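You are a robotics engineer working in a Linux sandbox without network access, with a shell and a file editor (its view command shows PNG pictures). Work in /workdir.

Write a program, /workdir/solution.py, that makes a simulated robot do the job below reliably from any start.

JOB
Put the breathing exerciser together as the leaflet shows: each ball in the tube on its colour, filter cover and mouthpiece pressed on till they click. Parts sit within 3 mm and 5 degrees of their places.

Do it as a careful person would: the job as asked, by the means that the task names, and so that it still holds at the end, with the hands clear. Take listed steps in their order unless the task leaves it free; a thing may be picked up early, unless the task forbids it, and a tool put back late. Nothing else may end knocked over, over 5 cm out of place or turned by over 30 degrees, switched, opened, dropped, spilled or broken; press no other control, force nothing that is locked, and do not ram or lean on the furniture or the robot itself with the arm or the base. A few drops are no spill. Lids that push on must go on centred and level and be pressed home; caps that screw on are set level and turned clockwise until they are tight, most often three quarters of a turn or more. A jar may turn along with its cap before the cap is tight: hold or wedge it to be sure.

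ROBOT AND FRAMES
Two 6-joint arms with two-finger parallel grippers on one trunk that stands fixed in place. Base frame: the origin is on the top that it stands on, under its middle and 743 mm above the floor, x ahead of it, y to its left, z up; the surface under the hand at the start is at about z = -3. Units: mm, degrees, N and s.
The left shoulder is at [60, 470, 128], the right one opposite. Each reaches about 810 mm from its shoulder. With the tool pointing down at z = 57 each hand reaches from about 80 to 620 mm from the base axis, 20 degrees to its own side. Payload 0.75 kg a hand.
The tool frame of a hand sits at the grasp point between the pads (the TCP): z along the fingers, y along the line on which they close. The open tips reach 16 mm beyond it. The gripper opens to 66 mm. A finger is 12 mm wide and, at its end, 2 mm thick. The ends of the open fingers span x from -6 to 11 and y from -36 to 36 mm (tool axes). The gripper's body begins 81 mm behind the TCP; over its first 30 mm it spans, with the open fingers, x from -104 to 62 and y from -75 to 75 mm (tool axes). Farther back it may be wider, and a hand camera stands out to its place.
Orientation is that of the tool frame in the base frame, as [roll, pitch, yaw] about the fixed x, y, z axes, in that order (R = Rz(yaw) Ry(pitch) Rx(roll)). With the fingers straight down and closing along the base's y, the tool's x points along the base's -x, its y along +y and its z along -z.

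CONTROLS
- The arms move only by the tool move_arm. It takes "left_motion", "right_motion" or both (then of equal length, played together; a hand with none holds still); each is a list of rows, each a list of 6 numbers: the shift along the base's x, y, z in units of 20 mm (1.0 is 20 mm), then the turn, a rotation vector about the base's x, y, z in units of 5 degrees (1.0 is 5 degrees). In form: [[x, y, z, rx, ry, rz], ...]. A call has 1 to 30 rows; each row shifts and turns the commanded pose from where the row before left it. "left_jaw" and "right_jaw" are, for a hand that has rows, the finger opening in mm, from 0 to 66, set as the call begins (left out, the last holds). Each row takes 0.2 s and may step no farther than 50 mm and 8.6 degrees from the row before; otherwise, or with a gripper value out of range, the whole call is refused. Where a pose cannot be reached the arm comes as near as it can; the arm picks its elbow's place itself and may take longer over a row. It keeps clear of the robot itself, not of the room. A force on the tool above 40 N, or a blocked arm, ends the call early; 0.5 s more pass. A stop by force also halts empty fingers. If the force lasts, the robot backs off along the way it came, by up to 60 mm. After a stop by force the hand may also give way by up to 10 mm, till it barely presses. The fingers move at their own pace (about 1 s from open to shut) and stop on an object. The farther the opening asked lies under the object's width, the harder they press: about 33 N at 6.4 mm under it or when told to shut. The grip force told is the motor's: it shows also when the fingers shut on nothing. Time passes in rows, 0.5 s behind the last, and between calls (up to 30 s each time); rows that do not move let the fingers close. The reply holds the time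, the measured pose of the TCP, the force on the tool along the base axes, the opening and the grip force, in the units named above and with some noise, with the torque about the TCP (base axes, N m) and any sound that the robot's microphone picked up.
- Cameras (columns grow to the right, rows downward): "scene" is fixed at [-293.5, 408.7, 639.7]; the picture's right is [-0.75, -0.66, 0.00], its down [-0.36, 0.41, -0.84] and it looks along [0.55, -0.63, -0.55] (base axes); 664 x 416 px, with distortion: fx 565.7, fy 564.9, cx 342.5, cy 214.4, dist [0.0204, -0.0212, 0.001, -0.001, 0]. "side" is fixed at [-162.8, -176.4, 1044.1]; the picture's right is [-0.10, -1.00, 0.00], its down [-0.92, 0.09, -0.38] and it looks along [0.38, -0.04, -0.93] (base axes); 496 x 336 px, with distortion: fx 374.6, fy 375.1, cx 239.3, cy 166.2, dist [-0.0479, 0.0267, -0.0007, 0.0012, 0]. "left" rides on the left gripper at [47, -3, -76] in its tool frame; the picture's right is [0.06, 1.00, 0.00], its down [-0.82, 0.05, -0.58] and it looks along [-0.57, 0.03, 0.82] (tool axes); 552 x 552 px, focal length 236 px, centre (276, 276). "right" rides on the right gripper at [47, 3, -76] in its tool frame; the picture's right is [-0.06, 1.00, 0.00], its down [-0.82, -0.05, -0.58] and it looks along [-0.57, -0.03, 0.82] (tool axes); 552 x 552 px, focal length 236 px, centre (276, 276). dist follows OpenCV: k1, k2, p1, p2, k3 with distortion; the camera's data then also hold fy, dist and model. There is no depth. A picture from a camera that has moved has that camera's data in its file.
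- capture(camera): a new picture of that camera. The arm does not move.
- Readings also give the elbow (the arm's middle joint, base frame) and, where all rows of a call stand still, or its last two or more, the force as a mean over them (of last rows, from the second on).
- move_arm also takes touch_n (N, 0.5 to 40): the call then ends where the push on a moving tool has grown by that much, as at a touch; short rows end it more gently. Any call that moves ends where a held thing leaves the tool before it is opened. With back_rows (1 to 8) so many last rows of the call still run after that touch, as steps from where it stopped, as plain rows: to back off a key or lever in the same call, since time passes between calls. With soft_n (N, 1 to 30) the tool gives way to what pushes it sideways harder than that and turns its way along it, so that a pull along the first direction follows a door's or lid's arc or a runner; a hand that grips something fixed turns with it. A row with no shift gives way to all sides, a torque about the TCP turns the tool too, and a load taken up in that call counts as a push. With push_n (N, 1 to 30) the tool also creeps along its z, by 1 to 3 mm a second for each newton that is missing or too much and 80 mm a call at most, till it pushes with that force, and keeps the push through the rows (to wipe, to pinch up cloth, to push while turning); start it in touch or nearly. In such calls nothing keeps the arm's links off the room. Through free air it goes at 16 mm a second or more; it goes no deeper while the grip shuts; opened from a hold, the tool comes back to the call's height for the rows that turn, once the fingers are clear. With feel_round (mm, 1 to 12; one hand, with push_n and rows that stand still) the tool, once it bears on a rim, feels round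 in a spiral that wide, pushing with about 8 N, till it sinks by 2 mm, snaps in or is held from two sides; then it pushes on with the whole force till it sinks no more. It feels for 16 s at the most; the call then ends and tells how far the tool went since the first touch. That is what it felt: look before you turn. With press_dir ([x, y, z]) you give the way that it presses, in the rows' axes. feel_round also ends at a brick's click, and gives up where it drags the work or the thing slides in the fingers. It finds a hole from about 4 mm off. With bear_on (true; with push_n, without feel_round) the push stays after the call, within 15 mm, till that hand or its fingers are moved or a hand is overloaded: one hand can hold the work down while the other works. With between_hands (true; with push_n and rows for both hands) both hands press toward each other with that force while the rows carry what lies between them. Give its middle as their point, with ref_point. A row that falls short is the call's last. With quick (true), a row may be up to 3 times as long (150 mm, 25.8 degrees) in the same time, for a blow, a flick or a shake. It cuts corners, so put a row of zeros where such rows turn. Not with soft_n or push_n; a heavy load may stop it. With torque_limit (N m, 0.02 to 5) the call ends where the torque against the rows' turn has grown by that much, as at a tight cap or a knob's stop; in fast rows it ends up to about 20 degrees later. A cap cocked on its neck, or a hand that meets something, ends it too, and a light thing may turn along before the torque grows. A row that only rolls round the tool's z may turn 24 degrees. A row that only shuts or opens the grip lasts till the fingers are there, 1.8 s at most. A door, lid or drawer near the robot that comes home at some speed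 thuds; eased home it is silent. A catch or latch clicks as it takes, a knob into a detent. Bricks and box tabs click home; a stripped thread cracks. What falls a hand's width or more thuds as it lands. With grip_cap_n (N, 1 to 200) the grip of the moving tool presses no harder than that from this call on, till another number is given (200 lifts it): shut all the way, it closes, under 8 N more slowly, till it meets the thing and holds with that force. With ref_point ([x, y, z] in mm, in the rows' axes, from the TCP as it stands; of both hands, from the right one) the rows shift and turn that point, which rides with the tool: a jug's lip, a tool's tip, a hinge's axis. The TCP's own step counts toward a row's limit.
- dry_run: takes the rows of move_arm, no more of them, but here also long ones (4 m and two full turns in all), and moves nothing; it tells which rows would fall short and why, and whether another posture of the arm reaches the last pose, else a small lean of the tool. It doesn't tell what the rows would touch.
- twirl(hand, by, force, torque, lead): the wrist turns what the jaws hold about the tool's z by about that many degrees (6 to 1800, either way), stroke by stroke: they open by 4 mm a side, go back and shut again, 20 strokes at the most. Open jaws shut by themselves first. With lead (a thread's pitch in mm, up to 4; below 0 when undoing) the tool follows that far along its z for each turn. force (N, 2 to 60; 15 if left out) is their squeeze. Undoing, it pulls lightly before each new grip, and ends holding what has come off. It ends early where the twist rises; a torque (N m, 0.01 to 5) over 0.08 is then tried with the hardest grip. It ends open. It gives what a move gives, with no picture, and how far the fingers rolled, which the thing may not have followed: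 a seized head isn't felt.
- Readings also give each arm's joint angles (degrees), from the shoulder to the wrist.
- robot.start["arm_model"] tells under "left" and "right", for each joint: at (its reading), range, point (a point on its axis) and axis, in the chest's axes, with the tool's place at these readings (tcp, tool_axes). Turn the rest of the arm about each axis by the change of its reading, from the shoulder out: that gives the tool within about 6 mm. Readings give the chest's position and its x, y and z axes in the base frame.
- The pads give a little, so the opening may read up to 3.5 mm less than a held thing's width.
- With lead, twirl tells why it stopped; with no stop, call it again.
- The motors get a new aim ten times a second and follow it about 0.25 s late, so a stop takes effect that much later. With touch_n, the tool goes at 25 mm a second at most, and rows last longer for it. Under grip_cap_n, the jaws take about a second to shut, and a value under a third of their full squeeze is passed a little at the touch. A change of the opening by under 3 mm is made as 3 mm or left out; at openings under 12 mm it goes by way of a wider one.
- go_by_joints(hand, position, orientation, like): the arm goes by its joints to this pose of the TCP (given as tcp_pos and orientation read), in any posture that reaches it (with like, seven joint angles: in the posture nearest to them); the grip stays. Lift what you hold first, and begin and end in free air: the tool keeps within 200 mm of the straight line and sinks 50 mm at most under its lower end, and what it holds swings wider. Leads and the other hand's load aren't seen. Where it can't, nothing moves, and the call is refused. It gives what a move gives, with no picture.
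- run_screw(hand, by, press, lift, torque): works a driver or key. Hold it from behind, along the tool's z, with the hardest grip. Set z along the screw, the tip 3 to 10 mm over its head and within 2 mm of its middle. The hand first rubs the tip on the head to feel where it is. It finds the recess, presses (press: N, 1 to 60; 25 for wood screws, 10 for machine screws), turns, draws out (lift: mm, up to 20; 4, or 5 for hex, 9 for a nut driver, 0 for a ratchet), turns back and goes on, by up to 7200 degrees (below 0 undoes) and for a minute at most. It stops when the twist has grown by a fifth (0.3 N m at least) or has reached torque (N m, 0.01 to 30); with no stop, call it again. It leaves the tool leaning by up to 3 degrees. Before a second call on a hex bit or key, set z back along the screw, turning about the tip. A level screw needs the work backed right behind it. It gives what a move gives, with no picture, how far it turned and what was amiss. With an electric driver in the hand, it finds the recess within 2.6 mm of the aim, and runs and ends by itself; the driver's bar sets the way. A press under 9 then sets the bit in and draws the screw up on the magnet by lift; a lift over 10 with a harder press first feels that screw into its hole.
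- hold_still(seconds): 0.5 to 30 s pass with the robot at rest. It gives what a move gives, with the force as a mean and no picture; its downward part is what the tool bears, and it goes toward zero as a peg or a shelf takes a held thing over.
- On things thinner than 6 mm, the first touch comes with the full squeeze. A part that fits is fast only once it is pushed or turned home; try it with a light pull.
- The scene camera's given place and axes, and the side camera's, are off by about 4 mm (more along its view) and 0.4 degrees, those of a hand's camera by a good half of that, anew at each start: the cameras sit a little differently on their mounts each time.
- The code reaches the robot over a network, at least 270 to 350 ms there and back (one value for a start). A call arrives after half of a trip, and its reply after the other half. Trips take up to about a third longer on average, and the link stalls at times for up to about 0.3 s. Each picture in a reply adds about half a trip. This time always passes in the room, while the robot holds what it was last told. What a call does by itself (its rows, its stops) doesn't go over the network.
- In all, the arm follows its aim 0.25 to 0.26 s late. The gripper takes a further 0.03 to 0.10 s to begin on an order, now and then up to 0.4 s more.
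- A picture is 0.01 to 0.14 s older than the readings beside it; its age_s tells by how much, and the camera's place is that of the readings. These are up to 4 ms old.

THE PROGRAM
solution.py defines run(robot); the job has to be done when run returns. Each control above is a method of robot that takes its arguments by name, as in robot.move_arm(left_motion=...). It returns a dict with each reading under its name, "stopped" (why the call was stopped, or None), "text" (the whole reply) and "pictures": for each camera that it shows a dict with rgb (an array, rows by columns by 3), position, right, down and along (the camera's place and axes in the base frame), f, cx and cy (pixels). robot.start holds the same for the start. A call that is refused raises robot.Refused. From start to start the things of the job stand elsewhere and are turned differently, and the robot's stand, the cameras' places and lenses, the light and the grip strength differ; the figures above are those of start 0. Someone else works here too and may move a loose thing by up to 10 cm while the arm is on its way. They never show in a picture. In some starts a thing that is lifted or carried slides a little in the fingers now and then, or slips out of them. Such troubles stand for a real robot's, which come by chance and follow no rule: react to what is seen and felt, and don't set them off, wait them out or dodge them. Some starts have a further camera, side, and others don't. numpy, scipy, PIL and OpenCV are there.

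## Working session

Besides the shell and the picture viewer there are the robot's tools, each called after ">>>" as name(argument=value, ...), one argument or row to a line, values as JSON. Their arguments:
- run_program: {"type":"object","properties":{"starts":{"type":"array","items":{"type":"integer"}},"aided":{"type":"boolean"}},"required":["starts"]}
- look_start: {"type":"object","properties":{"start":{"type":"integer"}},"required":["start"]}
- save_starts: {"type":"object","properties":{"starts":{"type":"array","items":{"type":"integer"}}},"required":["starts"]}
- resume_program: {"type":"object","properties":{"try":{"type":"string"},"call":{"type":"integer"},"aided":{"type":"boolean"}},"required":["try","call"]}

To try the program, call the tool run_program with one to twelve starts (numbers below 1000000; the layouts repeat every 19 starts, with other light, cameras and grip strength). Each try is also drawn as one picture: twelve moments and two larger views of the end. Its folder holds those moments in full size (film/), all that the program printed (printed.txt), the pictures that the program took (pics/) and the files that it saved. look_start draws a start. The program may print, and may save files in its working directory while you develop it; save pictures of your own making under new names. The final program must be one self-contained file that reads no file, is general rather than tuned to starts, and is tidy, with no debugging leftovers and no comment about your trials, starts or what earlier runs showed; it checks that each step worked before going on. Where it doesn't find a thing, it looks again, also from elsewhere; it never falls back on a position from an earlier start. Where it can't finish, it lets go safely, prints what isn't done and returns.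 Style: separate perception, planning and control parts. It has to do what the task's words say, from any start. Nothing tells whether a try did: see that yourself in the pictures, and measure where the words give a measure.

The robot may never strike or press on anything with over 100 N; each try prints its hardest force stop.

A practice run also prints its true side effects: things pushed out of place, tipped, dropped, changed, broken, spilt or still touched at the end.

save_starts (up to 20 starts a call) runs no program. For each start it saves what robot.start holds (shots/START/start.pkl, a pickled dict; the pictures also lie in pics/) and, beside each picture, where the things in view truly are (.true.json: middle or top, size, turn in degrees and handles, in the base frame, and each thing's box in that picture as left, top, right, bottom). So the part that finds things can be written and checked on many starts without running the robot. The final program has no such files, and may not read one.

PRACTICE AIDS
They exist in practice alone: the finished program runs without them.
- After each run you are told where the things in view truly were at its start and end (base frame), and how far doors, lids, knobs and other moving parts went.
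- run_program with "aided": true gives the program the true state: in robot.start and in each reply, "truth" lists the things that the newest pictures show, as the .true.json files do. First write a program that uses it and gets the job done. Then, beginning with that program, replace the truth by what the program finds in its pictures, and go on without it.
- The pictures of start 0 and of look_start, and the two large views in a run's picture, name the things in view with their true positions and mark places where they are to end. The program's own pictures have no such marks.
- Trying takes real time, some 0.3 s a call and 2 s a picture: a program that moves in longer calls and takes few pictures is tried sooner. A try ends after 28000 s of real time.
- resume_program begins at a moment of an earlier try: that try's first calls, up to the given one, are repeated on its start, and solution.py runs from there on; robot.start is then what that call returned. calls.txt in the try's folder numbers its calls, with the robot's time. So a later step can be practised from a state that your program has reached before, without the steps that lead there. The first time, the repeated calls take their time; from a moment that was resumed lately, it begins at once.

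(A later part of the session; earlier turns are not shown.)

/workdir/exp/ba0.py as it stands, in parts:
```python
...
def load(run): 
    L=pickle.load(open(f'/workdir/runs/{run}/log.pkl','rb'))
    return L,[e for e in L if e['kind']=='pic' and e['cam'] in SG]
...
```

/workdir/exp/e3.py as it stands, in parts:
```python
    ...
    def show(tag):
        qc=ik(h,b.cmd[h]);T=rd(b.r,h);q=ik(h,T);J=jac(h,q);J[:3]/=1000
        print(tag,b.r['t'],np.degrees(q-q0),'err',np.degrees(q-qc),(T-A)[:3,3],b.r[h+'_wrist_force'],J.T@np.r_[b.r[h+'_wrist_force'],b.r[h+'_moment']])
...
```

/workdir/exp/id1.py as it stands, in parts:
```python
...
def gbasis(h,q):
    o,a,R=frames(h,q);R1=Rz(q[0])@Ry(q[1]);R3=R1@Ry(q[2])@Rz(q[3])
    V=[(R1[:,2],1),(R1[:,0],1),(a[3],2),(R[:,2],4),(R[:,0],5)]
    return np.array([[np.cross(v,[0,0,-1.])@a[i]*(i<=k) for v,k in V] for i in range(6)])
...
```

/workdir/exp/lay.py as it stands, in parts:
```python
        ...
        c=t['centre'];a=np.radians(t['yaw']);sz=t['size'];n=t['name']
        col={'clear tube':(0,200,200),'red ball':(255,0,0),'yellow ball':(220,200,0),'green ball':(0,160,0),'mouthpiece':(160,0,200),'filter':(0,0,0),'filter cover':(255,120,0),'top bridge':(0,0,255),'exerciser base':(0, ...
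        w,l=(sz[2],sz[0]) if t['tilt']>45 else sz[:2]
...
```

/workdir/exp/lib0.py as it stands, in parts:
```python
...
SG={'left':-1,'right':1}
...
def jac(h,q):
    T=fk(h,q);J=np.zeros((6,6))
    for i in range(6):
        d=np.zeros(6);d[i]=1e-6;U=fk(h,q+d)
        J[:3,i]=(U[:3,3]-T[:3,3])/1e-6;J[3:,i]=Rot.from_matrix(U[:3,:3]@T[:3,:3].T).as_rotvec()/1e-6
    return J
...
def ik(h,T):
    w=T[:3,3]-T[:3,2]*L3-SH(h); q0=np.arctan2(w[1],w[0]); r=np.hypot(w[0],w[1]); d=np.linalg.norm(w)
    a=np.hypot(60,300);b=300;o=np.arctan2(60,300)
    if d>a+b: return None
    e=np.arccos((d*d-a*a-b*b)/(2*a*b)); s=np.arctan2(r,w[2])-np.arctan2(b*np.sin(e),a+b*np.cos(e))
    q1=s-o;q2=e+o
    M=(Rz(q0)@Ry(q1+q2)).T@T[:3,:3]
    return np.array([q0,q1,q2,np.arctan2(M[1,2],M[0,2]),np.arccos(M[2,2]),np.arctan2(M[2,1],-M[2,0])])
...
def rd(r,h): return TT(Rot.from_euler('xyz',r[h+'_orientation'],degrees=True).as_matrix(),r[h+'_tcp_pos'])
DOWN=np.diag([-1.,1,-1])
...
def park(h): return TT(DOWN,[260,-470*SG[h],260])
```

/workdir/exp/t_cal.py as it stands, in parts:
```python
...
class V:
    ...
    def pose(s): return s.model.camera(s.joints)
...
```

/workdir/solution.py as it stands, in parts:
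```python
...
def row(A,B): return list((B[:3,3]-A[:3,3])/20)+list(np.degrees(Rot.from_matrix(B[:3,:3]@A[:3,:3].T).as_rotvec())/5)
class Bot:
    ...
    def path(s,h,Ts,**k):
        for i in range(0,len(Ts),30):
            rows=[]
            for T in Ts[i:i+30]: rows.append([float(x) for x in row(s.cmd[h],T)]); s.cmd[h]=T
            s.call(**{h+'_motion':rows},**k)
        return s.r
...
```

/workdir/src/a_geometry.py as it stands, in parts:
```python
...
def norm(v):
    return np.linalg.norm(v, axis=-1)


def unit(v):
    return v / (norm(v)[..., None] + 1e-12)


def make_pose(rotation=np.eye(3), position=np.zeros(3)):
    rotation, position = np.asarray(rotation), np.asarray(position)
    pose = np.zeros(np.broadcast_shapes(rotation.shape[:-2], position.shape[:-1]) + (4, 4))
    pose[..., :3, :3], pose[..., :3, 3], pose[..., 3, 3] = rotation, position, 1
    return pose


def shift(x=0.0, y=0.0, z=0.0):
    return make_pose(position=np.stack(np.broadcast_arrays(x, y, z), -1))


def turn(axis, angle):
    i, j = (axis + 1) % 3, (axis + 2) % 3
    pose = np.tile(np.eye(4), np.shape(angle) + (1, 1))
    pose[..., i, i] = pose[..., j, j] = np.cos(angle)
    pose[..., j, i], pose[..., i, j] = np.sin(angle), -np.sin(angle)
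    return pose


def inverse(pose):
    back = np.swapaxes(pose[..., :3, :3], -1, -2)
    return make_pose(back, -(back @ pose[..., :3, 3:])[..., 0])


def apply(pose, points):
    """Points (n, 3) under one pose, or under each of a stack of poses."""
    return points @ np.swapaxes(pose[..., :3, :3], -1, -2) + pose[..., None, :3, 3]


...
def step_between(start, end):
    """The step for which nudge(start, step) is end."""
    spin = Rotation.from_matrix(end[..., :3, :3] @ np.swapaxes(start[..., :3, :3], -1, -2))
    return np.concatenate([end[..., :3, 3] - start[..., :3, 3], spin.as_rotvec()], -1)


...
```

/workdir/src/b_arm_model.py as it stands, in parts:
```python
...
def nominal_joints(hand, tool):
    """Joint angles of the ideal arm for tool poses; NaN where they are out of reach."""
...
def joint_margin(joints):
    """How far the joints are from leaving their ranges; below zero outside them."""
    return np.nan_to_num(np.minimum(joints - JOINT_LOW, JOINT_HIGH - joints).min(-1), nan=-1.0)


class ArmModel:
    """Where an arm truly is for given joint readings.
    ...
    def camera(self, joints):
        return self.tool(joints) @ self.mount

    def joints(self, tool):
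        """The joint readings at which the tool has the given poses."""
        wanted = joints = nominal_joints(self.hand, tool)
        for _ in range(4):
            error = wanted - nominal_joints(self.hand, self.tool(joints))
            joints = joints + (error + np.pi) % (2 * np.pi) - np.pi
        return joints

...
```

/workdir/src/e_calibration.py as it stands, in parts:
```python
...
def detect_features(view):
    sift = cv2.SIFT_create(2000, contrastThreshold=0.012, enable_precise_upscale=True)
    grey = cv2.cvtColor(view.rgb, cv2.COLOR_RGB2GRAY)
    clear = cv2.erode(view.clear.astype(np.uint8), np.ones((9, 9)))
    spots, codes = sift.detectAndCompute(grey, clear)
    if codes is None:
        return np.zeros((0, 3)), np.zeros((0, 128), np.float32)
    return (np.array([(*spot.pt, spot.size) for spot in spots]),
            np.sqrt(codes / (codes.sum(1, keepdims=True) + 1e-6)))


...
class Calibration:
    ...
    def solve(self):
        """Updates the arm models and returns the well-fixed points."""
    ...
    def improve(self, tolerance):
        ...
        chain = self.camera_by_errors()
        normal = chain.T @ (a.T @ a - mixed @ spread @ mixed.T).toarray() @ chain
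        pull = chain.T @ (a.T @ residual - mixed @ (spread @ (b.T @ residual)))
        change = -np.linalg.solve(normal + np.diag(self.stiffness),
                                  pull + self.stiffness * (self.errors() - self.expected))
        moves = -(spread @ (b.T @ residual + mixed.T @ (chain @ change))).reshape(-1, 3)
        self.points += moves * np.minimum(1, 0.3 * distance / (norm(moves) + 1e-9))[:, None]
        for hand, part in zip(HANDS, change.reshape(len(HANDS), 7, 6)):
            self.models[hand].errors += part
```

View /workdir/tmp/a.png

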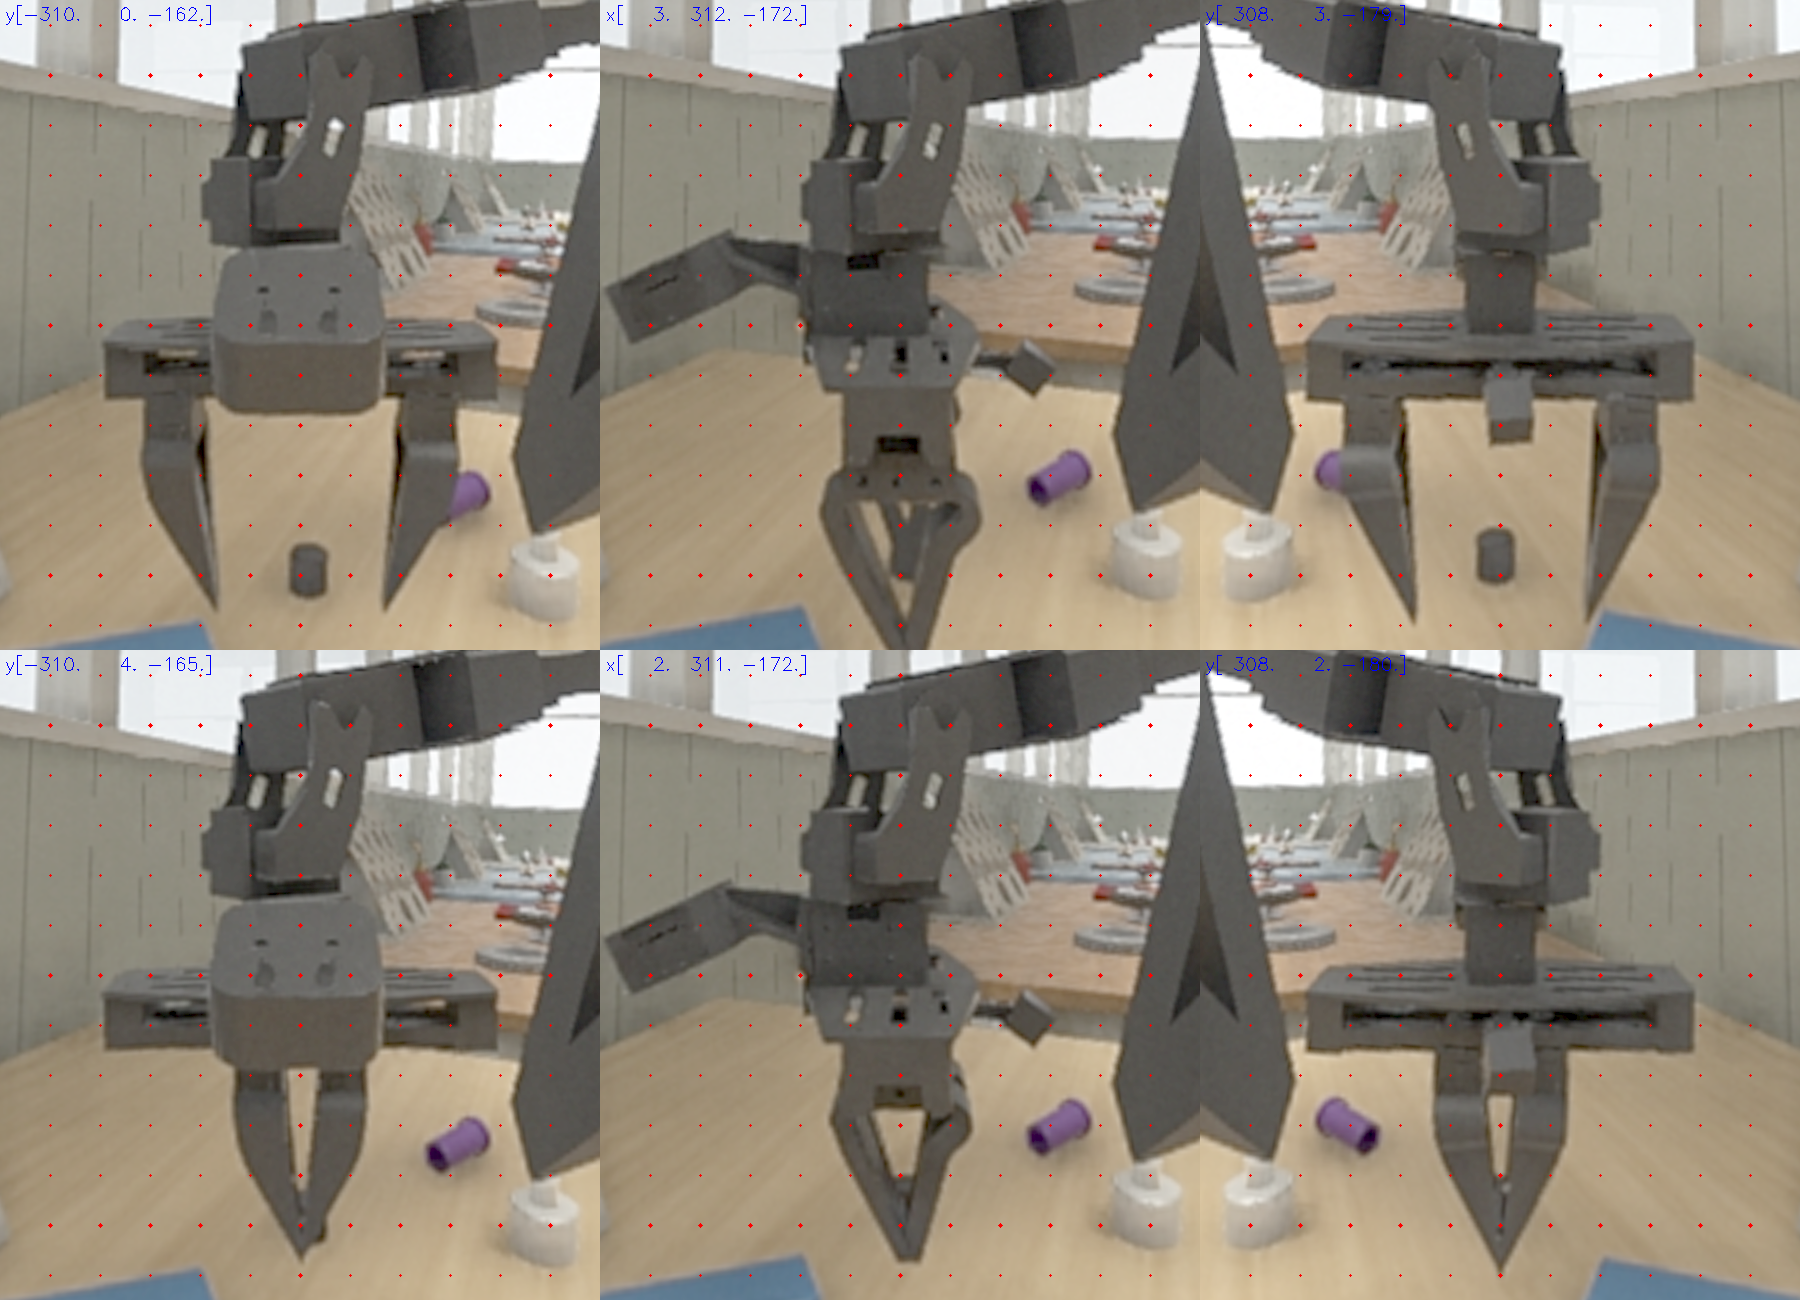

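```bash
cd /workdir && cat > exp/id2.py <<'E'
from id1 import *
D=[]
for run in ['003_start1','003_start2','003_start8','003_start10','003_start11','003_start13']:
  L,P=load(run)
  for h in SG:
    last=ik(h,park(h));S=rd(L[0]['r'],h)
    for e in P:
        if e['cam']!=h: continue
        C=e['cmd'][h].copy();C[:3,:3]=C[:3,:3]@S[:3,:3].T@DOWN
        q=ik(h,rd(e['r'],h));qc=ik(h,C);J=jac(h,q);J[:3]/=1000;tau=J.T@np.r_[e['r'][h+'_wrist_force'],e['r'][h+'_moment']]
        D.append((len(D)//36,q,qc,gbasis(h,q),np.linalg.inv(jac(h,qc))[:,:3],qc-last,tau));last=qc
A=[];b=[];js=[];ii=[]
for i,(k,q,qc,G,Ji,dq,tau) in enumerate(D):
    for j in range(6):
        r=np.zeros(42+36);r[j*7:j*7+4]=G[j,:4];r[j*7+5]=np.tanh(dq[j]/0.02);r[j*7+6]=j==1;r[42+k*3:45+k*3]=np.degrees(Ji[j])
        A.append(r);b.append(np.degrees(q-qc)[j]);js.append(j)
A=np.array(A);b=np.array(b);w=np.ones(len(b))
for it in range(8):
    x=np.linalg.solve((A.T*w)@A+1e-3*np.eye(A.shape[1]),(A.T*w)@b);r=b-A@x;w=1/(1+(r/0.3)**2)
print(x[:42].reshape(6,7));print(x[42:].reshape(-1,3).round(1).T)
r=r.reshape(-1,6);Q=np.degrees([d[2] for d in D]);dQ=np.degrees([d[5] for d in D])
for lo in range(15,120,8):
    m=(Q[:,2]>lo)&(Q[:,2]<lo+8);print(lo,m.sum(),r[m].mean(0).round(2),r[m].std(0).round(2))
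for j in range(6):
    o=[]
    for lo,hi in((1,3),(3,6),(6,12),(12,24),(24,200)):
        m=(abs(dQ[:,j])>lo)&(abs(dQ[:,j])<hi)&(Q[:,2]>40);o.append(np.median(r[m,j]*np.sign(dQ[m,j]))+x[j*7+5])
    print(j,np.round(o,2))
for i in np.argsort(-np.abs(r).max(1)*(Q[:,2]>40))[:12]: print(Q[i].round(),dQ[i].round(),r[i].round(2))
E
cd exp; python3 id2.py
```

```text
[[ 0.     0.     0.     0.     0.    -0.052  0.   ]
 [ 0.919  1.104 -1.346 -0.084  0.    -0.741  0.728]
 [ 0.     0.     0.677 -0.258  0.    -0.45   0.   ]
 [ 0.     0.     0.     0.49   0.    -0.163  0.   ]
 [ 0.     0.     0.     0.655  0.    -0.213  0.   ]
 [ 0.     0.     0.     0.     0.    -0.171  0.   ]]
[[ 1.1 -0.2  2.4  2.5  2.   2.3  2.1  1.   1.2  0.5  2.1  0.7]
 [ 0.3 -0.  -0.3  0.8 -0.3  1.2 -0.8  1.2 -1.1 -0.1 -0.5  0.2]
 [ 7.6  5.   7.3  6.5  6.1  6.2  6.   5.8  7.1  4.1  7.1  5.8]]
15 6 [ 0.03 -0.21  0.49 -0.21 -0.19 -0.58] [0.13 1.05 2.26 0.14 1.18 1.33]
23 12 [-0.01  0.35 -1.05 -0.08  0.47 -0.02] [0.21 1.08 1.97 0.12 1.03 0.14]
31 22 [ 0.    0.    0.05 -0.04  0.01  0.11] [0.22 0.54 1.13 0.22 0.6  0.29]
39 42 [-0.07  0.03  0.   -0.02  0.09 -0.1 ] [0.16 0.47 0.77 0.23 0.53 0.71]
47 43 [-0.02 -0.06  0.11 -0.01 -0.01  0.04] [0.18 0.38 0.61 0.24 0.44 0.29]
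55 38 [-0.02 -0.09  0.11 -0.05 -0.06 -0.06] [0.17 0.27 0.42 0.19 0.37 0.53]
63 56 [ 0.04  0.04 -0.01 -0.03  0.06 -0.06] [0.17 0.25 0.36 0.21 0.3  0.26]
71 58 [ 0.    0.01  0.03 -0.05  0.04 -0.02] [0.2  0.28 0.41 0.19 0.32 0.26]
79 36 [ 0.03  0.06 -0.05 -0.02  0.09 -0.04] [0.18 0.33 0.39 0.2  0.31 0.25]
87 32 [ 0.07  0.01  0.08 -0.04 -0.1   0.  ] [0.19 0.17 0.2  0.32 0.23 0.32]
95 17 [-0.05  0.07 -0.13  0.11  0.11 -0.03] [0.19 0.18 0.23 0.26 0.33 0.27]
103 33 [-0.04 -0.04 -0.01 -0.16  0.01  0.1 ] [0.24 0.26 0.25 0.35 0.26 0.61]
111 19 [ 0.04 -0.01 -0.03 -0.06  0.11 -0.13] [0.2  0.21 0.2  0.32 0.28 0.65]
119 11 [-0.11  0.04  0.06  0.03 -0.03 -0.12] [0.32 0.19 0.41 0.38 0.18 0.53]
0 [-0.12 -0.11 -0.06  0.   -0.01]
1 [-0.71 -0.75 -0.76 -0.71 -0.71]
2 [-0.43 -0.42 -0.46 -0.43 -0.47]
3 [-0.04 -0.14 -0.18 -0.27 -0.14]
4 [-0.12 -0.19 -0.25 -0.19 -0.28]
5 [-0.25 -0.19 -0.11 -0.22 -0.14]
[-45.  43.  41. -35.  97. 148.] [ 10.  13. -21. -13.  17.  11.] [ 0.15 -0.05  0.27 -0.4   0.18 -3.  ]
[-55.  30.  62. -22.  80. 137.] [ 15.  -7.  22. -24. -16.  24.] [ 0.12  0.24  0.04 -0.21  0.29 -2.95]
[-46.  -4. 112. -37.  49.  95.] [  9.   2.   5. -18.   1. -14.] [ 0.19  0.01  0.3  -0.77  0.23 -2.43]
[-56.  -6. 107. -19.  48. 109.] [-11. -49.  66.  16. -49. -39.] [ 0.22 -0.08  0.28 -0.91 -0.02 -2.43]
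[ 63.  29.  47.   0. 108.  -8.] [-13.  18. -35.  13.  27. -39.] [ 0.03 -1.07  1.79  0.14 -1.19 -0.27]
[-57.  41.  42. -21.  87. 131.] [ 1.  4.  3. -6. -5. 22.] [-0.28  0.83 -1.56 -0.11  1.04 -0.18]
[-72.  40.  42.   4.  94.  37.] [ -3.   3.   7.   4. -10.  17.] [-0.08  0.7  -1.43 -0.2   1.2   0.27]
[ 77.  33.  41.  -8. 111.  89.] [ 20.  -1.  -8. -23.   7. -32.] [ 0.54 -0.53  1.39  0.05 -0.94  0.04]
[  64.   35.   42.   -3.  107. -103.] [-4. -2.  0.  4.  1.  8.] [-0.05  0.74 -1.36  0.08  1.   -0.1 ]
[ -45.   39.   49.  -38.   86. -152.] [  8.   4.  -1. -11.   3.  -5.] [ 0.02 -0.62  1.25  0.02 -0.63  0.68]
[-61.  -1. 110. -14.  36.  27.] [ -7. -15.  18.  13. -15.   4.] [ 0.18 -0.23  0.38 -0.73 -0.29  1.25]
[-73.  22.  76.   9.  60. 107.] [-17. -15.  34.  25. -31.  -5.] [-0.44  0.8  -1.2   0.24  0.99 -0.01]
```

```bash
cd /workdir && cat > src/c_shapes.py <<'E'
# ======================================================================================
# Shapes
# ======================================================================================

@dataclass(eq=False)
class Solid:
    """A profile of (r, z) corners, anticlockwise, swept round a point or round a rectangle."""

    profile: list
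    centre: tuple = (0, 0)
    core: tuple = (0, 0)

    def __post_init__(self):
        self.profile = np.array(self.profile, float)
        self.radius, self.top = self.profile.max(0)
        self.bottom = self.profile[:, 1].min()

    def sweep(self, pitch):
        """Places on the core, each with the outward headings before and after it."""
        steps = max(2, round(self.radius * np.pi / 2 / pitch))
        corners = np.array([(1, 1), (-1, 1), (-1, -1), (1, -1)]) * self.core
        stations = []
        for k, (corner, following) in enumerate(zip(corners, np.roll(corners, -1, 0))):
            headings = (k + np.linspace(0, 1, steps + 1)) * np.pi / 2
            stations += [(*corner, a, b) for a, b in zip(headings, headings[1:])]
            stations += [(*place, headings[-1], headings[-1])
                         for place in spaced(corner, following, pitch)]
        return np.array(stations)

    def edges(self, pitch):
        """Points on the edges between facets, each with both facets' normals: (n, 3, 3)."""
        stations = self.sweep(pitch)
        origin = np.c_[stations[:, :2] + self.centre, np.zeros(len(stations))]
        before, after = stations[:, 2:].T
        middle = (before + after) / 2

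        def around(heading, r, z):
            return np.c_[r * np.cos(heading), r * np.sin(heading), np.full(len(heading), z)]

        sides = np.roll(self.profile, -1, 0) - self.profile
        normals = unit(sides[:, ::-1] * [1, -1])
        edges = []
        for k, corner in enumerate(self.profile):
            if corner[0] > 0:
                edges.append(np.stack([origin + around(middle, *corner),
                                       around(middle, *normals[k - 1]),
                                       around(middle, *normals[k])], 1))
            if normals[k][0] > 0:
                for place in spaced(corner, corner + sides[k], pitch):
                    edges.append(np.stack([origin + around(middle, *place),
                                           around(before, *normals[k]),
                                           around(after, *normals[k])], 1)[after > before])
        return np.vstack(edges)

    def outward(self, points):
        """How far points lie outside the core, seen from above."""
        beyond = abs(points[..., :2] - self.centre) - self.core
        a, b = beyond[..., 0], beyond[..., 1]
        return np.hypot(np.maximum(a, 0), np.maximum(b, 0)) + np.minimum(np.maximum(a, b), 0)

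    def distance(self, points):
        """Signed distance to the solid with its profile filled out to a rectangle."""
        a = self.outward(points) - self.radius
        b = np.maximum(points[..., Z] - self.top, self.bottom - points[..., Z])
        return np.hypot(np.maximum(a, 0), np.maximum(b, 0)) + np.minimum(np.maximum(a, b), 0)

    def contains(self, points):
        r, z = np.maximum(self.outward(points), 1e-3), points[..., Z]
        inside = np.zeros(r.shape, bool)
        for (r0, z0), (r1, z1) in zip(self.profile, np.roll(self.profile, -1, 0)):
            if z0 != z1:
                inside ^= ((z0 > z) != (z1 > z)) & (r < r0 + (z - z0) * (r1 - r0) / (z1 - z0))
        return inside


def spaced(start, end, pitch):
    """The middles of the pieces, each about pitch long, into which a line divides."""
    count = round(norm(end - start) / pitch)
    return start + (end - start) * (np.arange(count)[:, None] + 0.5) / max(count, 1)


def ring(inner, outer, bottom, top, bevel_low=0.0, bevel_high=0.0, **where):
    """A tube, or with inner 0 a rod or a slab, with bevelled ends."""
    def side(r, inward):
        corners = [(r + inward * bevel_low, bottom), (r, bottom + bevel_low),
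                   (r, top - bevel_high), (r + inward * bevel_high, top)]
        return list(dict.fromkeys(corners))
    return Solid(side(outer, -1) + side(inner, 1 if inner else 0)[::-1], **where)


@dataclass(eq=False)
class Shape:
    """A kind of thing. Its origin is the middle of its foot and z is up, as it is assembled."""

    name: str
    colour: str
    solids: list
    pitch: float = 1.5

    @cached_property
    def edges(self):
        return np.vstack([solid.edges(self.pitch) for solid in self.solids])

    @cached_property
    def height(self):
        return max(solid.top for solid in self.solids)

    @cached_property
    def half_size(self):
        return np.r_[abs(self.edges[:, 0, :2]).max(0), self.height / 2]

    def distance(self, points):
        return np.min([solid.distance(points) for solid in self.solids], 0)

    def contains(self, points):
        return np.any([solid.contains(points) for solid in self.solids], 0)


@dataclass(eq=False)
class Thing:
    shape: Shape
    pose: np.ndarray

    @property
    def middle(self):
        return self.pose[:3, 3] + self.pose[:3, Z] * self.shape.height / 2

    def distance(self, points):
        return self.shape.distance(apply(inverse(self.pose), points))


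PLATE, RIM = 12.0, 26.0
TUBE_SOCKETS = {"red": (-74.0, 8.0), "yellow": (-30.0, 8.0), "green": (14.0, 8.0)}
FILTER_SOCKET = (76.0, 8.0)
COVER_SHOULDER = 30.0

BASE = Shape("base", "blue",
             [ring(0, 2, 0, PLATE, 1, 1, core=(108, 43))]
             + [ring(15, 18, PLATE, RIM, 0, 0.8, centre=at) for at in TUBE_SOCKETS.values()]
             + [ring(13, 16, PLATE, RIM, 0, 0.8, centre=FILTER_SOCKET)], pitch=2.5)
TUBE = Shape("tube", "clear", [ring(12, 14, 0, 100)], pitch=2.0)
BALLS = {colour: Shape(colour + " ball", colour,
                       [Solid([(10 * np.sin(a).round(6), 10 - 10 * np.cos(a))
                               for a in np.linspace(0, np.pi, 17)])], pitch=2.0)
         for colour in TUBE_SOCKETS}
BRIDGE = Shape("bridge", "blue",
               [ring(0, 1.5, 12, 22, 0.8, 0.8, core=(64.5, 17.5))]
               + [ring(15, 18, 0, 12, 0.8, 0, centre=(x, 0)) for x in (-44, 0, 44)], pitch=2.0)
FILTER = Shape("filter", "dark", [ring(0, 12, 0, 24)])
COVER = Shape("cover", "white", [ring(17, 20, 0, 27, 0.8, 0), ring(0, 20, 27, COVER_SHOULDER, 0, 1),
                                 ring(4.5, 7.5, COVER_SHOULDER, 44, 0, 0.8)])
MOUTHPIECE = Shape("mouthpiece", "purple", [ring(8.5, 14.5, 0, 6), ring(8.5, 11.5, 6, 50, 0, 0.8)])


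E
cat > src/d_views.py <<'E'
# ======================================================================================
# Perception: pictures
# ======================================================================================

# Corners of the finger on the tool's +y side, with the gripper shut.
FINGER = np.array([(x, y, z) for xs, ys, z in (((-6, 7), (0, 1.5), 16), ((-27, 28), (4, 26), -42),
                                               ((-27, 30), (4, 27), -62))
                   for x in xs for y in ys], float)


class View:
    """A picture from a hand's camera, with the joint readings at which it was taken."""

    def __init__(self, picture, model, gap):
        self.rgb, self.model, self.gap = np.ascontiguousarray(picture["rgb"]), model, gap
        self.lens = np.array([[picture["f"], 0, picture["cx"] - 0.5],
                              [0, picture["f"], picture["cy"] - 0.5], [0, 0, 1]])
        self.joints = nominal_joints(model.hand, picture_pose(picture) @ inverse(model.nominal_mount))
        self.locate()

    def locate(self):
        self.pose = self.model.camera(self.joints)

    def pixels(self, local):
        """Where points that are given in the camera's own frame show."""
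        return local[..., :2] / np.maximum(local[..., Z:], 1) * self.lens[0, 0] + self.lens[:2, 2]

    def project(self, points):
        return self.pixels(apply(inverse(self.pose), points))

    @cached_property
    def clear(self):
        """1 where the picture isn't covered by the hand's own fingers."""
        clear = np.zeros(self.rgb.shape[:2], np.uint8)
        clear[2:-24, 2:-2] = 1
        for side in (-1, 1):
            corners = (FINGER + [0, self.gap / 2, 0]) * [1, side, 1]
            outline = self.pixels(apply(inverse(self.model.mount), corners))
            cv2.fillConvexPoly(clear, cv2.convexHull(outline.round().astype(np.int32)), 0)
        return cv2.erode(clear, np.ones((3, 3)))


def picture_pose(picture):
    axes = np.array([picture["right"], picture["down"], picture["along"]]).T
    return make_pose(Rotation.from_matrix(axes).as_matrix(), picture["position"])


def sample(image, pixels):
    """The image at pixel positions (n, m, 2); zero outside it."""
    return cv2.remap(image, pixels.astype(np.float32), None, cv2.INTER_LINEAR)


E
python3 - <<'E'
s=open('/workdir/src/e_calibration.py').read()
s=s.replace('''            self.models[hand].errors += part
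''','''            self.models[hand].errors += part
        for view in self.views:
            view.locate()
''').replace("view.clear.astype(np.uint8)","view.clear")
open('/workdir/src/e_calibration.py','w').write(s)
E
cat > src/j_control.py <<'E'
# ======================================================================================
# Control
# ======================================================================================

class Setback(Exception):
    """A step didn't go as planned."""


def tool_reading(reply, hand):
    angles = Rotation.from_euler("xyz", reply[hand + "_orientation"], degrees=True)
    return make_pose(angles.as_matrix(), reply[hand + "_tcp_pos"])


class Arm:
    """Moves one arm, making up for the friction and sag of its joints."""

    ROW_UNITS = np.array([20.0] * 3 + [5 * DEG] * 3)
    # How far the command has to lead a joint before it moves.
    FRICTION = DEG * np.array([0.12, 0.65, 0.4, 0.15, 0.2, 0.15])

    def __init__(self, robot, hand):
        self.robot, self.hand, self.reply = robot, hand, robot.start
        reading = tool_reading(robot.start, hand)
        self.model = ArmModel(hand, inverse(reading) @ picture_pose(robot.start["pictures"][hand]))
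        self.ideal = ArmModel(hand)
        self.joints = self.command = nominal_joints(hand, reading)
        self.bias = np.zeros(6)
        self.clicked = False

    @property
    def tool(self):
        return self.model.tool(self.joints)

    @property
    def gap(self):
        return self.reply[self.hand + "_finger_gap"]

    @property
    def force(self):
        return np.array(self.reply[self.hand + "_wrist_force"])

    def look(self):
        picture = self.robot.capture(camera=self.hand)["pictures"][self.hand]
        view = View(picture, self.model, self.gap)
        self.joints = view.joints
        return view

    def send(self, commands, **options):
        """Plays joint commands, one to a row."""
        for first in range(0, len(commands), 30):
            chunk = commands[first:first + 30]
            poses = self.ideal.tool(np.vstack([self.command, chunk]))
            rows = step_between(poses[:-1], poses[1:]) / self.ROW_UNITS
            self.reply = self.robot.move_arm(**{self.hand + "_motion": rows.round(6).tolist()},
                                             **options)
            self.joints = nominal_joints(self.hand, tool_reading(self.reply, self.hand))
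            self.clicked |= "click" in self.reply["text"].lower()
            self.command = chunk[-1]
            if self.reply["stopped"]:
                self.command = self.joints + self.bias
                raise Setback(self.reply["stopped"])

    def follow(self, path, pace=40.0, gap=None):
        """Goes through joint positions at up to pace mm a row, starting and ending gently."""
        start = self.joints
        corners = np.vstack([start, path])
        fine = np.vstack([start] + [np.linspace(a, b, 2 + int(abs(b - a).max() / DEG))[1:]
                                    for a, b in zip(corners, corners[1:])])
        poses = self.ideal.tool(fine)
        steps = step_between(poses[:-1], poses[1:])
        rows = np.r_[0, np.cumsum(np.maximum(norm(steps[:, :3]) / pace,
                                             norm(steps[:, 3:]) / (7.5 * DEG)))]
        count = int(rows[-1] + 1.0) + (rows[-1] > 2)
        shares = np.ones(count)
        if count > 3:
            shares[[0, -1]] = 0.5
        marks = np.cumsum(shares) / shares.sum() * rows[-1]
        goals = np.array([np.interp(marks, rows, column) for column in fine.T]).T
        lead, commands = self.command - start, [self.command]
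        for goal, move in zip(goals, np.diff(np.vstack([start, goals]), axis=0)):
            lead = self.lead_for(move, lead)
            commands += list(self.legal_rows(commands[-1], goal + lead))
        self.send(np.array(commands[1:]), **({} if gap is None else {self.hand + "_jaw": gap}))
        self.learn_bias(self.joints - (goals[-2] if count > 1 else start))

    def lead_for(self, move, lead):
        """By how much the command must lead each joint for it to make the given move."""
        slack = np.maximum(self.FRICTION + np.sign(move) * (self.bias - lead), 0)
        return lead + slack * np.clip(move / (0.05 * DEG), -1, 1)

    def learn_bias(self, moved):
        lead = self.command - self.joints
        bias = np.where(abs(moved) > 0.08 * DEG, lead - self.FRICTION * np.sign(moved), self.bias)
        self.bias = np.clip(bias, lead - self.FRICTION, lead + self.FRICTION)

    def legal_rows(self, start, end):
        step = step_between(self.ideal.tool(start), self.ideal.tool(end))
        count = 1 + int(max(norm(step[:3]) / 49, norm(step[3:]) / (8.5 * DEG)))
        return np.linspace(start, end, count + 1)[1:]


E
cat > exp/rec.py <<'E'


import pickle as _pk, time as _time
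class Rec:
    """dev only: records all calls"""
    def __init__(s,robot): s.robot=robot;s.start=robot.start;s.Refused=robot.Refused;s.log=[('start',{},robot.start)]
    def __getattr__(s,n):
        def f(**k):
            r=getattr(s.robot,n)(**k);s.log.append((n,k,r));return r
        return f
    def save(s): _pk.dump(s.log,open('log.pkl','wb'))
np.set_printoptions(suppress=True,linewidth=200,precision=2)
E
cat > exp/e5.py <<'E'
SURVEY=[(260,-470,300,0,0,0),(250,-400,170,100,20,-20),(330,-540,300,70,20,-90),(480,-470,300,130,20,10),(480,-330,300,-40,20,90),(440,-170,300,20,25,30),(320,-280,400,60,35,50),(330,-150,300,120,30,-10),(220,-170,300,-10,20,130),(240,-60,170,20,15,100),(220,-230,180,70,0,0)]
def spose(h,x,y,z,yaw,lean,az):
    s=1 if h=='right' else -1
    return shift(x,s*y,z)@turn(Z,s*az*DEG)@turn(Y,-lean*DEG)@turn(Z,s*(yaw-az)*DEG)@turn(Y,np.pi)
def run(robot):
    robot=Rec(robot);arms={h:Arm(robot,h) for h in HANDS}
    try:
        for h,a in arms.items(): a.follow([a.model.joints(spose(h,*SURVEY[0]))])
        for h,a in arms.items():
            a.look()
            for p in SURVEY[1:]:
                T=spose(h,*p);a.follow([a.model.joints(T)]);a.look();print(h,a.reply['t'],step_between(T,a.tool)[:3],a.bias/DEG)
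            if h=='left': a.follow([a.model.joints(spose(h,*SURVEY[0]))])
        if robot.start['left_tcp_pos'][0]>378:
          for p in [(300,-100,170,20,10,60),(350,20,170,70,15,60),(250,-250,170,-30,10,0)]:
            T=spose(h,*p)
            for z in (25,12,7,4,2.5,1.2,0,-1.2,-2.5,-5,-9,-14):
                G=shift(z=z)@T;a.follow([a.model.joints(G)]);print(z,step_between(G,a.tool)/[1,1,1,DEG,DEG,DEG],a.bias/DEG)
    finally: robot.save()
E
cat src/a_* src/b_* src/c_* src/d_* src/j_* exp/rec.py exp/e5.py > solution.py; python3 - <<'E'
import sys; sys.path.insert(0,'/workdir')
from solution import *
for p in SURVEY:
    q=nominal_joints('right',spose('right',*p));print(q/DEG,joint_margin(q)/DEG)
for s in (BASE,TUBE,BRIDGE,COVER,BALLS['red']): print(len(s.edges),s.half_size)
E
```

```text
[  0.   -28.3  103.01   0.   105.29   0.  ] 14.710920237996568
[ 36.58 -38.62 136.7  -17.53  71.42 -59.33] 31.299255655280998
[ -0.36 -15.99  95.48 -20.31  99.75 -73.97] 20.251006231291647
[  -1.93   -0.21   78.79    4.09   81.85 -131.81] 33.192908765551515
[  9.69  15.71  57.41  20.21 102.58  54.88] 17.420033202994897
[40.03  9.44 67.68 -4.31 78.25 19.99] 34.682179185680276
[ 28.75 -21.76  85.07  12.07  83.7  -29.01] 36.304745171524274
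[ 63.03   4.39  75.94 -28.57  90.1  -59.46] 29.90460550163772
[50.54 -6.46 85.93 19.77 96.33 63.47] 23.673600093897775
[62.24  9.78 89.92  9.8  68.62 39.6 ] 51.375760609572616
[ 56.31 -12.55 112.95   0.    79.6  -13.69] 40.40265868840458
2932 [110.  45.  13.]
2376 [13.96 13.96 50.  ]
2920 [66. 19. 11.]
2948 [19.99 19.99 22.  ]
992 [ 9.95  9.95 10.  ]
```

>>> run_program(
  starts=[0,1,2,3,4,5,6,7,8,9,10,11],
  aided=true,
)

```text
start 0: the program ran to its end; ended at 86 s after 45 calls; force stops 0; side effects: none; picture: runs/007_start0/film.png
truly, at the start (base frame, mm): exerciser base middle [132.0, -222.0, 10.0], turned 131.0 degrees; clear tube middle [210.0, 105.0, 47.0], turned -156.0 degrees; red ball middle [331.0, -147.0, 7.0], turned -120.0 degrees; clear tube middle [381.0, -153.0, 11.0], turned 2.0 degrees; yellow ball middle [182.0, -21.0, 7.0], turned 43.0 degrees; clear tube middle [313.0, 77.0, 47.0], turned -33.0 degrees; green ball middle [501.0, 13.0, 7.0], turned -59.0 degrees; top bridge middle [219.0, -582.0, 8.0], turned -84.0 degrees; filter middle [274.0, -82.0, 9.0], turned -135.0 degrees; filter cover middle [304.0, -381.0, 19.0], turned 62.0 degrees; mouthpiece middle [341.0, -196.0, 10.0], turned 35.0 degrees; drying board middle [404.0, 19.0, 8.0], turned -102.0 degrees; exerciser leaflet middle [544.0, -262.0, 129.0], turned -102.0 degrees
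truly, at the end (base frame, mm): exerciser base middle [132.0, -222.0, 10.0], turned 131.0 degrees; clear tube middle [210.0, 105.0, 47.0], turned -156.0 degrees; red ball middle [331.0, -147.0, 7.0], turned -120.0 degrees; clear tube middle [381.0, -153.0, 11.0], turned 2.0 degrees; yellow ball middle [182.0, -21.0, 7.0], turned 43.0 degrees; clear tube middle [313.0, 77.0, 47.0], turned -33.0 degrees; green ball middle [501.0, 13.0, 7.0], turned -59.0 degrees; top bridge middle [219.0, -582.0, 8.0], turned -84.0 degrees; filter middle [274.0, -82.0, 9.0], turned -135.0 degrees; filter cover middle [304.0, -381.0, 19.0], turned 62.0 degrees; mouthpiece middle [341.0, -196.0, 10.0], turned 35.0 degrees; exerciser leaflet middle [544.0, -262.0, 129.0], turned -102.0 degrees; drying board middle [404.0, 19.0, 8.0], turned -102.0 degrees
left 10.0 [-3.47  3.43 -1.42] [-1.62 -0.15  2.17  1.82 -2.39 -2.73]
left 12.9 [ 3.69 -1.62 -4.58] [-0.66 -1.42  2.17  0.88 -2.71 -0.94]
left 16.3 [-0.38 -1.78 -0.11] [ 0.48 -1.75  2.73 -0.6  -3.49  0.14]
left 22.7 [4.16 1.87 2.43] [-0.56  0.96 -0.09  0.19 -0.03  0.43]
left 26.2 [ 0.46 -4.86 -8.52] [-0.58 -1.84  1.64  1.24 -0.85 -0.82]
left 29.0 [-6.8   5.81  7.91] [-1.2  -0.98  2.62  1.76 -2.57 -0.75]
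left 32.6 [-1.28 -4.4  -1.64] [-0.69 -1.89  3.57  1.77 -3.18 -2.01]
left 37.9 [-1.54  6.56 -3.72] [ 0.14  0.59  0.56 -0.57 -0.27  0.36]
left 40.8 [ 0.34  1.86 -9.01] [-0.42  0.06 -0.18  0.65  0.05 -0.08]
left 44.0 [-2.69  3.2   6.45] [-0.79  0.62  0.54  1.36 -1.71 -1.05]
right 52.1 [0.64 1.43 4.09] [ 1.43 -0.79  1.23 -1.78 -0.63  2.18]
right 54.9 [-2.24  4.38 -0.66] [-0.02 -0.4   0.49 -1.1  -1.09  0.02]
right 58.3 [ 2.26 -2.4  -5.26] [-0.15 -1.3   0.79 -0.19 -1.42 -0.07]
right 64.7 [ 2.02 -0.68  0.54] [-0.01  0.76 -0.98  0.72  0.61 -0.11]
right 68.2 [ 1.32  3.26 -8.74] [-0.01 -1.74 -0.73  0.01  0.31 -0.15]
right 71.0 [-9.24 -5.78 12.37] [ 0.9   0.01 -0.03 -1.23 -0.54  0.66]
right 74.7 [-1.77  4.84 -1.37] [ 0.4  -0.77  0.76 -1.35 -0.98  0.82]
right 80.0 [ 0.57 -2.31 -2.87] [-0.69 -0.32  0.15  1.    0.27 -0.55]
right 82.7 [-2.07 -3.52 -4.15] [-0.41  0.02 -0.89  0.39  0.28 -0.62]
right 85.8 [-0.33 -0.26  4.9 ] [ 0.16  0.47 -0.36 -0.85 -0.24  0.17]

start 1: the program ran to its end; ended at 85 s after 45 calls; force stops 0; side effects: none; picture: runs/007_start1/film.png
truly, at the start (base frame, mm): exerciser base middle [254.0, -63.0, 11.0], turned -19.0 degrees; clear tube middle [254.0, 370.0, 48.0], turned -140.0 degrees; red ball middle [232.0, 156.0, 8.0], turned -46.0 degrees; clear tube middle [306.0, 283.0, 48.0], turned -60.0 degrees; yellow ball middle [372.0, 71.0, 8.0], turned 158.0 degrees; clear tube middle [230.0, 262.0, 48.0], turned 172.0 degrees; green ball middle [410.0, 14.0, 8.0], turned 54.0 degrees; top bridge middle [466.0, -92.0, 9.0], turned -145.0 degrees; filter middle [390.0, -223.0, 10.0], turned 136.0 degrees; filter cover middle [256.0, -257.0, 20.0], turned 135.0 degrees; mouthpiece middle [317.0, -362.0, 11.0], turned 61.0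 degrees; drying board middle [471.0, 295.0, 9.0], turned -93.0 degrees; exerciser leaflet middle [657.0, 36.0, 130.0], turned -93.0 degrees
truly, at the end (base frame, mm): exerciser base middle [254.0, -63.0, 11.0], turned -19.0 degrees; clear tube middle [254.0, 370.0, 48.0], turned -140.0 degrees; red ball middle [232.0, 156.0, 8.0], turned -46.0 degrees; clear tube middle [306.0, 283.0, 48.0], turned -60.0 degrees; yellow ball middle [372.0, 71.0, 8.0], turned 158.0 degrees; clear tube middle [230.0, 262.0, 48.0], turned 172.0 degrees; green ball middle [410.0, 14.0, 8.0], turned 54.0 degrees; top bridge middle [466.0, -92.0, 9.0], turned -145.0 degrees; filter middle [390.0, -223.0, 10.0], turned 136.0 degrees; filter cover middle [256.0, -257.0, 20.0], turned 135.0 degrees; mouthpiece middle [317.0, -362.0, 11.0], turned 61.0 degrees; drying board middle [471.0, 295.0, 9.0], turned -93.0 degrees
left 10.2 [-2.25 -0.21  1.59] [-1.61  0.14  1.74  2.19 -2.04 -2.86]
left 12.9 [ 6.02  0.   -3.17] [-0.71 -1.36  2.01  0.84 -2.16 -1.  ]
left 16.3 [-0.87 -1.2  -0.42] [ 0.31 -1.91  2.72 -0.38 -3.94  0.4 ]
left 22.6 [5.08 0.29 1.8 ] [-0.4   0.68  0.03 -0.15 -0.09  0.31]
left 26.0 [-0.25 -4.69 -8.61] [-0.44 -1.69  0.15  1.04 -0.1  -0.72]
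left 28.8 [-6.25  6.37 12.56] [-1.59 -1.08  2.93  2.09 -2.12 -1.2 ]
left 32.3 [-5.67 -3.09 -2.71] [-0.55 -1.37  2.52  1.79 -2.57 -1.88]
left 37.6 [ 1.38  3.33 -2.94] [-0.1   0.07  0.68 -0.46 -0.15  0.34]
left 40.2 [-3.33  1.8  -5.28] [-0.    0.03 -0.15  0.04 -0.04  0.12]
left 43.0 [-0.21  1.6   6.09] [-0.9   0.37  0.63  1.44 -1.35 -1.21]
right 50.9 [-2.06 -0.59  0.11] [ 0.9   0.45  0.71 -1.27 -1.34  1.7 ]
right 53.6 [ 5.16  0.42 -4.56] [ 0.5  -0.93  0.99 -0.9  -1.38  0.79]
right 56.9 [ 0.09  0.02 -1.61] [-0.3  -1.5   1.65  0.24 -2.91 -0.09]
right 63.2 [ 2.85 -1.08  0.33] [ 0.26  1.16 -1.22  0.34  0.45 -0.21]
right 66.8 [ 0.77  5.75 -8.55] [ 0.12 -1.52  0.16 -0.55  0.14  0.23]
right 69.5 [-8.29 -6.02  8.15] [ 0.74 -0.11  0.57 -1.35 -1.    0.36]
right 73.0 [-0.78  4.46 -2.75] [ 0.3  -1.06  1.3  -1.42 -1.59  0.87]
right 78.4 [ 0.61 -3.08 -2.24] [-0.51  0.06 -0.02  0.71  0.22 -0.31]
right 80.9 [-0.01 -4.92 -4.98] [ 0.04  0.21 -1.08 -0.05  0.2  -0.09]
right 84.1 [-0.85  1.4   5.88] [ 0.33  0.41 -0.05 -1.33 -0.73  0.55]

start 2: the program ran to its end; ended at 84 s after 45 calls; force stops 0; side effects: none; picture: runs/007_start2/film.png
truly, at the start (base frame, mm): exerciser base middle [301.0, -96.0, 6.0], turned 13.0 degrees; clear tube middle [338.0, 198.0, 43.0], turned -110.0 degrees; red ball middle [360.0, 348.0, 3.0], turned 20.0 degrees; clear tube middle [237.0, 34.0, 43.0], turned -87.0 degrees; yellow ball middle [614.0, 270.0, 3.0], turned 97.0 degrees; clear tube middle [466.0, 0.0, 43.0], turned 154.0 degrees; green ball middle [360.0, 50.0, 3.0], turned -119.0 degrees; top bridge middle [311.0, -469.0, 4.0], turned -40.0 degrees; filter middle [526.0, -312.0, 5.0], turned -144.0 degrees; filter cover middle [380.0, -272.0, 15.0], turned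 7.0 degrees; mouthpiece middle [593.0, -333.0, 7.0], turned 119.0 degrees; drying board middle [450.0, 179.0, 4.0], turned -87.0 degrees; exerciser leaflet middle [667.0, -64.0, 126.0], turned -86.0 degrees
truly, at the end (base frame, mm): exerciser base middle [301.0, -96.0, 6.0], turned 13.0 degrees; clear tube middle [338.0, 198.0, 43.0], turned -110.0 degrees; red ball middle [360.0, 348.0, 3.0], turned 20.0 degrees; clear tube middle [237.0, 34.0, 43.0], turned -87.0 degrees; yellow ball middle [614.0, 270.0, 3.0], turned 97.0 degrees; clear tube middle [466.0, 0.0, 43.0], turned 154.0 degrees; green ball middle [360.0, 50.0, 3.0], turned -119.0 degrees; top bridge middle [311.0, -469.0, 4.0], turned -40.0 degrees; filter middle [526.0, -312.0, 5.0], turned -144.0 degrees; filter cover middle [380.0, -272.0, 15.0], turned 7.0 degrees; mouthpiece middle [593.0, -333.0, 7.0], turned 119.0 degrees; pot of basil middle [632.0, 480.0, 118.0], turned -75.0 degrees
left 10.3 [-3.39 -0.1   0.93] [-1.4   0.11  1.67  2.08 -2.1  -2.33]
left 13.0 [ 6.08  0.59 -3.71] [-0.68 -1.34  2.09  1.07 -2.06 -1.2 ]
left 16.3 [-0.93 -1.75 -1.98] [ 0.48 -1.99  2.85 -0.44 -3.85  0.47]
left 22.6 [4.61 1.   1.51] [-0.36  0.82 -0.22 -0.02  0.12  0.34]
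left 25.9 [ 0.79 -5.45 -8.7 ] [-0.23 -1.99  1.32  0.8  -0.35 -0.28]
left 28.5 [-6.69  6.25  6.54] [-1.22 -0.83  1.65  1.76 -1.58 -0.58]
left 32.0 [-2.46 -4.52  0.34] [-0.59 -1.45  2.52  1.66 -2.17 -1.72]
left 37.2 [ 0.29  3.27 -3.76] [ 0.36 -0.19  0.75 -0.68 -0.08  0.55]
left 39.7 [-1.08  4.81 -3.27] [-0.13  0.25 -0.42  0.47 -0.02  0.14]
left 42.8 [1.07 0.88 5.67] [-0.82  0.32  0.67  1.2  -1.16 -0.75]
right 50.7 [-2.98 -1.28 -0.73] [ 1.05  0.16  1.17 -1.47 -1.5   1.76]
right 53.4 [ 5.21  0.06 -3.61] [ 0.58 -1.16  1.54 -0.97 -1.52  0.77]
right 56.7 [ 0.19  0.67 -2.52] [-0.14 -1.87  2.2  -0.07 -3.28  0.1 ]
right 63.0 [3.97 0.14 0.89] [-0.06  0.66 -0.32  0.67  0.21 -0.47]
right 66.5 [ 0.41  3.41 -8.87] [ 0.19 -1.6  -0.34 -0.92  0.11  0.22]
right 69.1 [-5.97 -5.42 12.97] [ 0.82 -0.45  0.96 -1.36 -0.83  0.57]
right 72.6 [-1.58  1.31 -0.99] [ 0.5  -1.12  1.74 -1.43 -1.84  1.21]
right 77.9 [-0.33 -3.47 -2.52] [-0.58  0.04  0.42  1.03  0.06 -0.66]
right 80.4 [-0.2  -4.44 -4.78] [-0.02  0.24 -0.69  0.25  0.18 -0.4 ]
right 83.5 [0.25 0.33 5.04] [ 0.85  0.17  0.3  -1.4  -0.78  1.1 ]

start 3: the program ran to its end; ended at 84 s after 45 calls; force stops 0; side effects: none; picture: runs/007_start3/film.png
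truly, at the start (base frame, mm): exerciser base middle [227.0, -155.0, 11.0], turned -37.0 degrees; clear tube middle [305.0, 342.0, 48.0], turned -98.0 degrees; red ball middle [433.0, -36.0, 8.0], turned -69.0 degrees; clear tube middle [364.0, 42.0, 48.0], turned -97.0 degrees; yellow ball middle [289.0, 221.0, 8.0], turned -5.0 degrees; clear tube middle [176.0, 138.0, 48.0], turned -87.0 degrees; green ball middle [382.0, 236.0, 16.0], turned 68.0 degrees; top bridge middle [446.0, -418.0, 9.0], turned 93.0 degrees; filter middle [366.0, -342.0, 10.0], turned -45.0 degrees; filter cover middle [297.0, -357.0, 20.0], turned -88.0 degrees; mouthpiece middle [99.0, -302.0, 12.0], turned -31.0 degrees; drying board middle [384.0, 177.0, 9.0], turned -92.0 degrees; exerciser leaflet middle [570.0, -73.0, 131.0], turned -91.0 degrees
truly, at the end (base frame, mm): exerciser base middle [227.0, -155.0, 11.0], turned -37.0 degrees; clear tube middle [305.0, 342.0, 48.0], turned -98.0 degrees; red ball middle [433.0, -36.0, 8.0], turned -69.0 degrees; clear tube middle [364.0, 42.0, 48.0], turned -97.0 degrees; yellow ball middle [289.0, 221.0, 8.0], turned -5.0 degrees; clear tube middle [176.0, 138.0, 48.0], turned -87.0 degrees; green ball middle [382.0, 236.0, 16.0], turned 68.0 degrees; top bridge middle [446.0, -418.0, 9.0], turned 93.0 degrees; filter middle [366.0, -342.0, 10.0], turned -45.0 degrees; filter cover middle [297.0, -357.0, 20.0], turned -88.0 degrees; mouthpiece middle [99.0, -302.0, 12.0], turned -31.0 degrees; exerciser leaflet middle [570.0, -73.0, 131.0], turned -91.0 degrees; pot of basil middle [581.0, 466.0, 123.0], turned -79.0 degrees; drying board middle [384.0, 177.0, 9.0], turned -92.0 degrees
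left 10.1 [-3.76  2.47 -1.26] [-1.34  0.26  1.87  2.18 -2.67 -2.44]
left 12.8 [ 8.17  0.19 -4.41] [-0.59 -1.47  2.32  1.18 -2.41 -0.91]
left 16.2 [-0.88 -0.07  1.32] [ 0.4  -2.04  3.57 -0.76 -4.6   0.46]
left 22.5 [ 4.71 -0.87  0.54] [-0.34  0.9   0.06 -0.07  0.05  0.36]
left 25.9 [ 0.74 -3.74 -9.23] [-0.59 -1.8   1.49  1.69 -0.82 -0.76]
left 28.6 [-3.67  5.62  7.22] [-1.44 -1.34  2.79  1.83 -2.46 -1.02]
left 32.0 [-4.24 -3.83  0.81] [-0.54 -1.52  3.05  1.64 -2.79 -1.62]
left 37.3 [-0.28  3.52 -3.97] [ 0.39  0.08  0.91 -0.56 -0.15  0.5 ]
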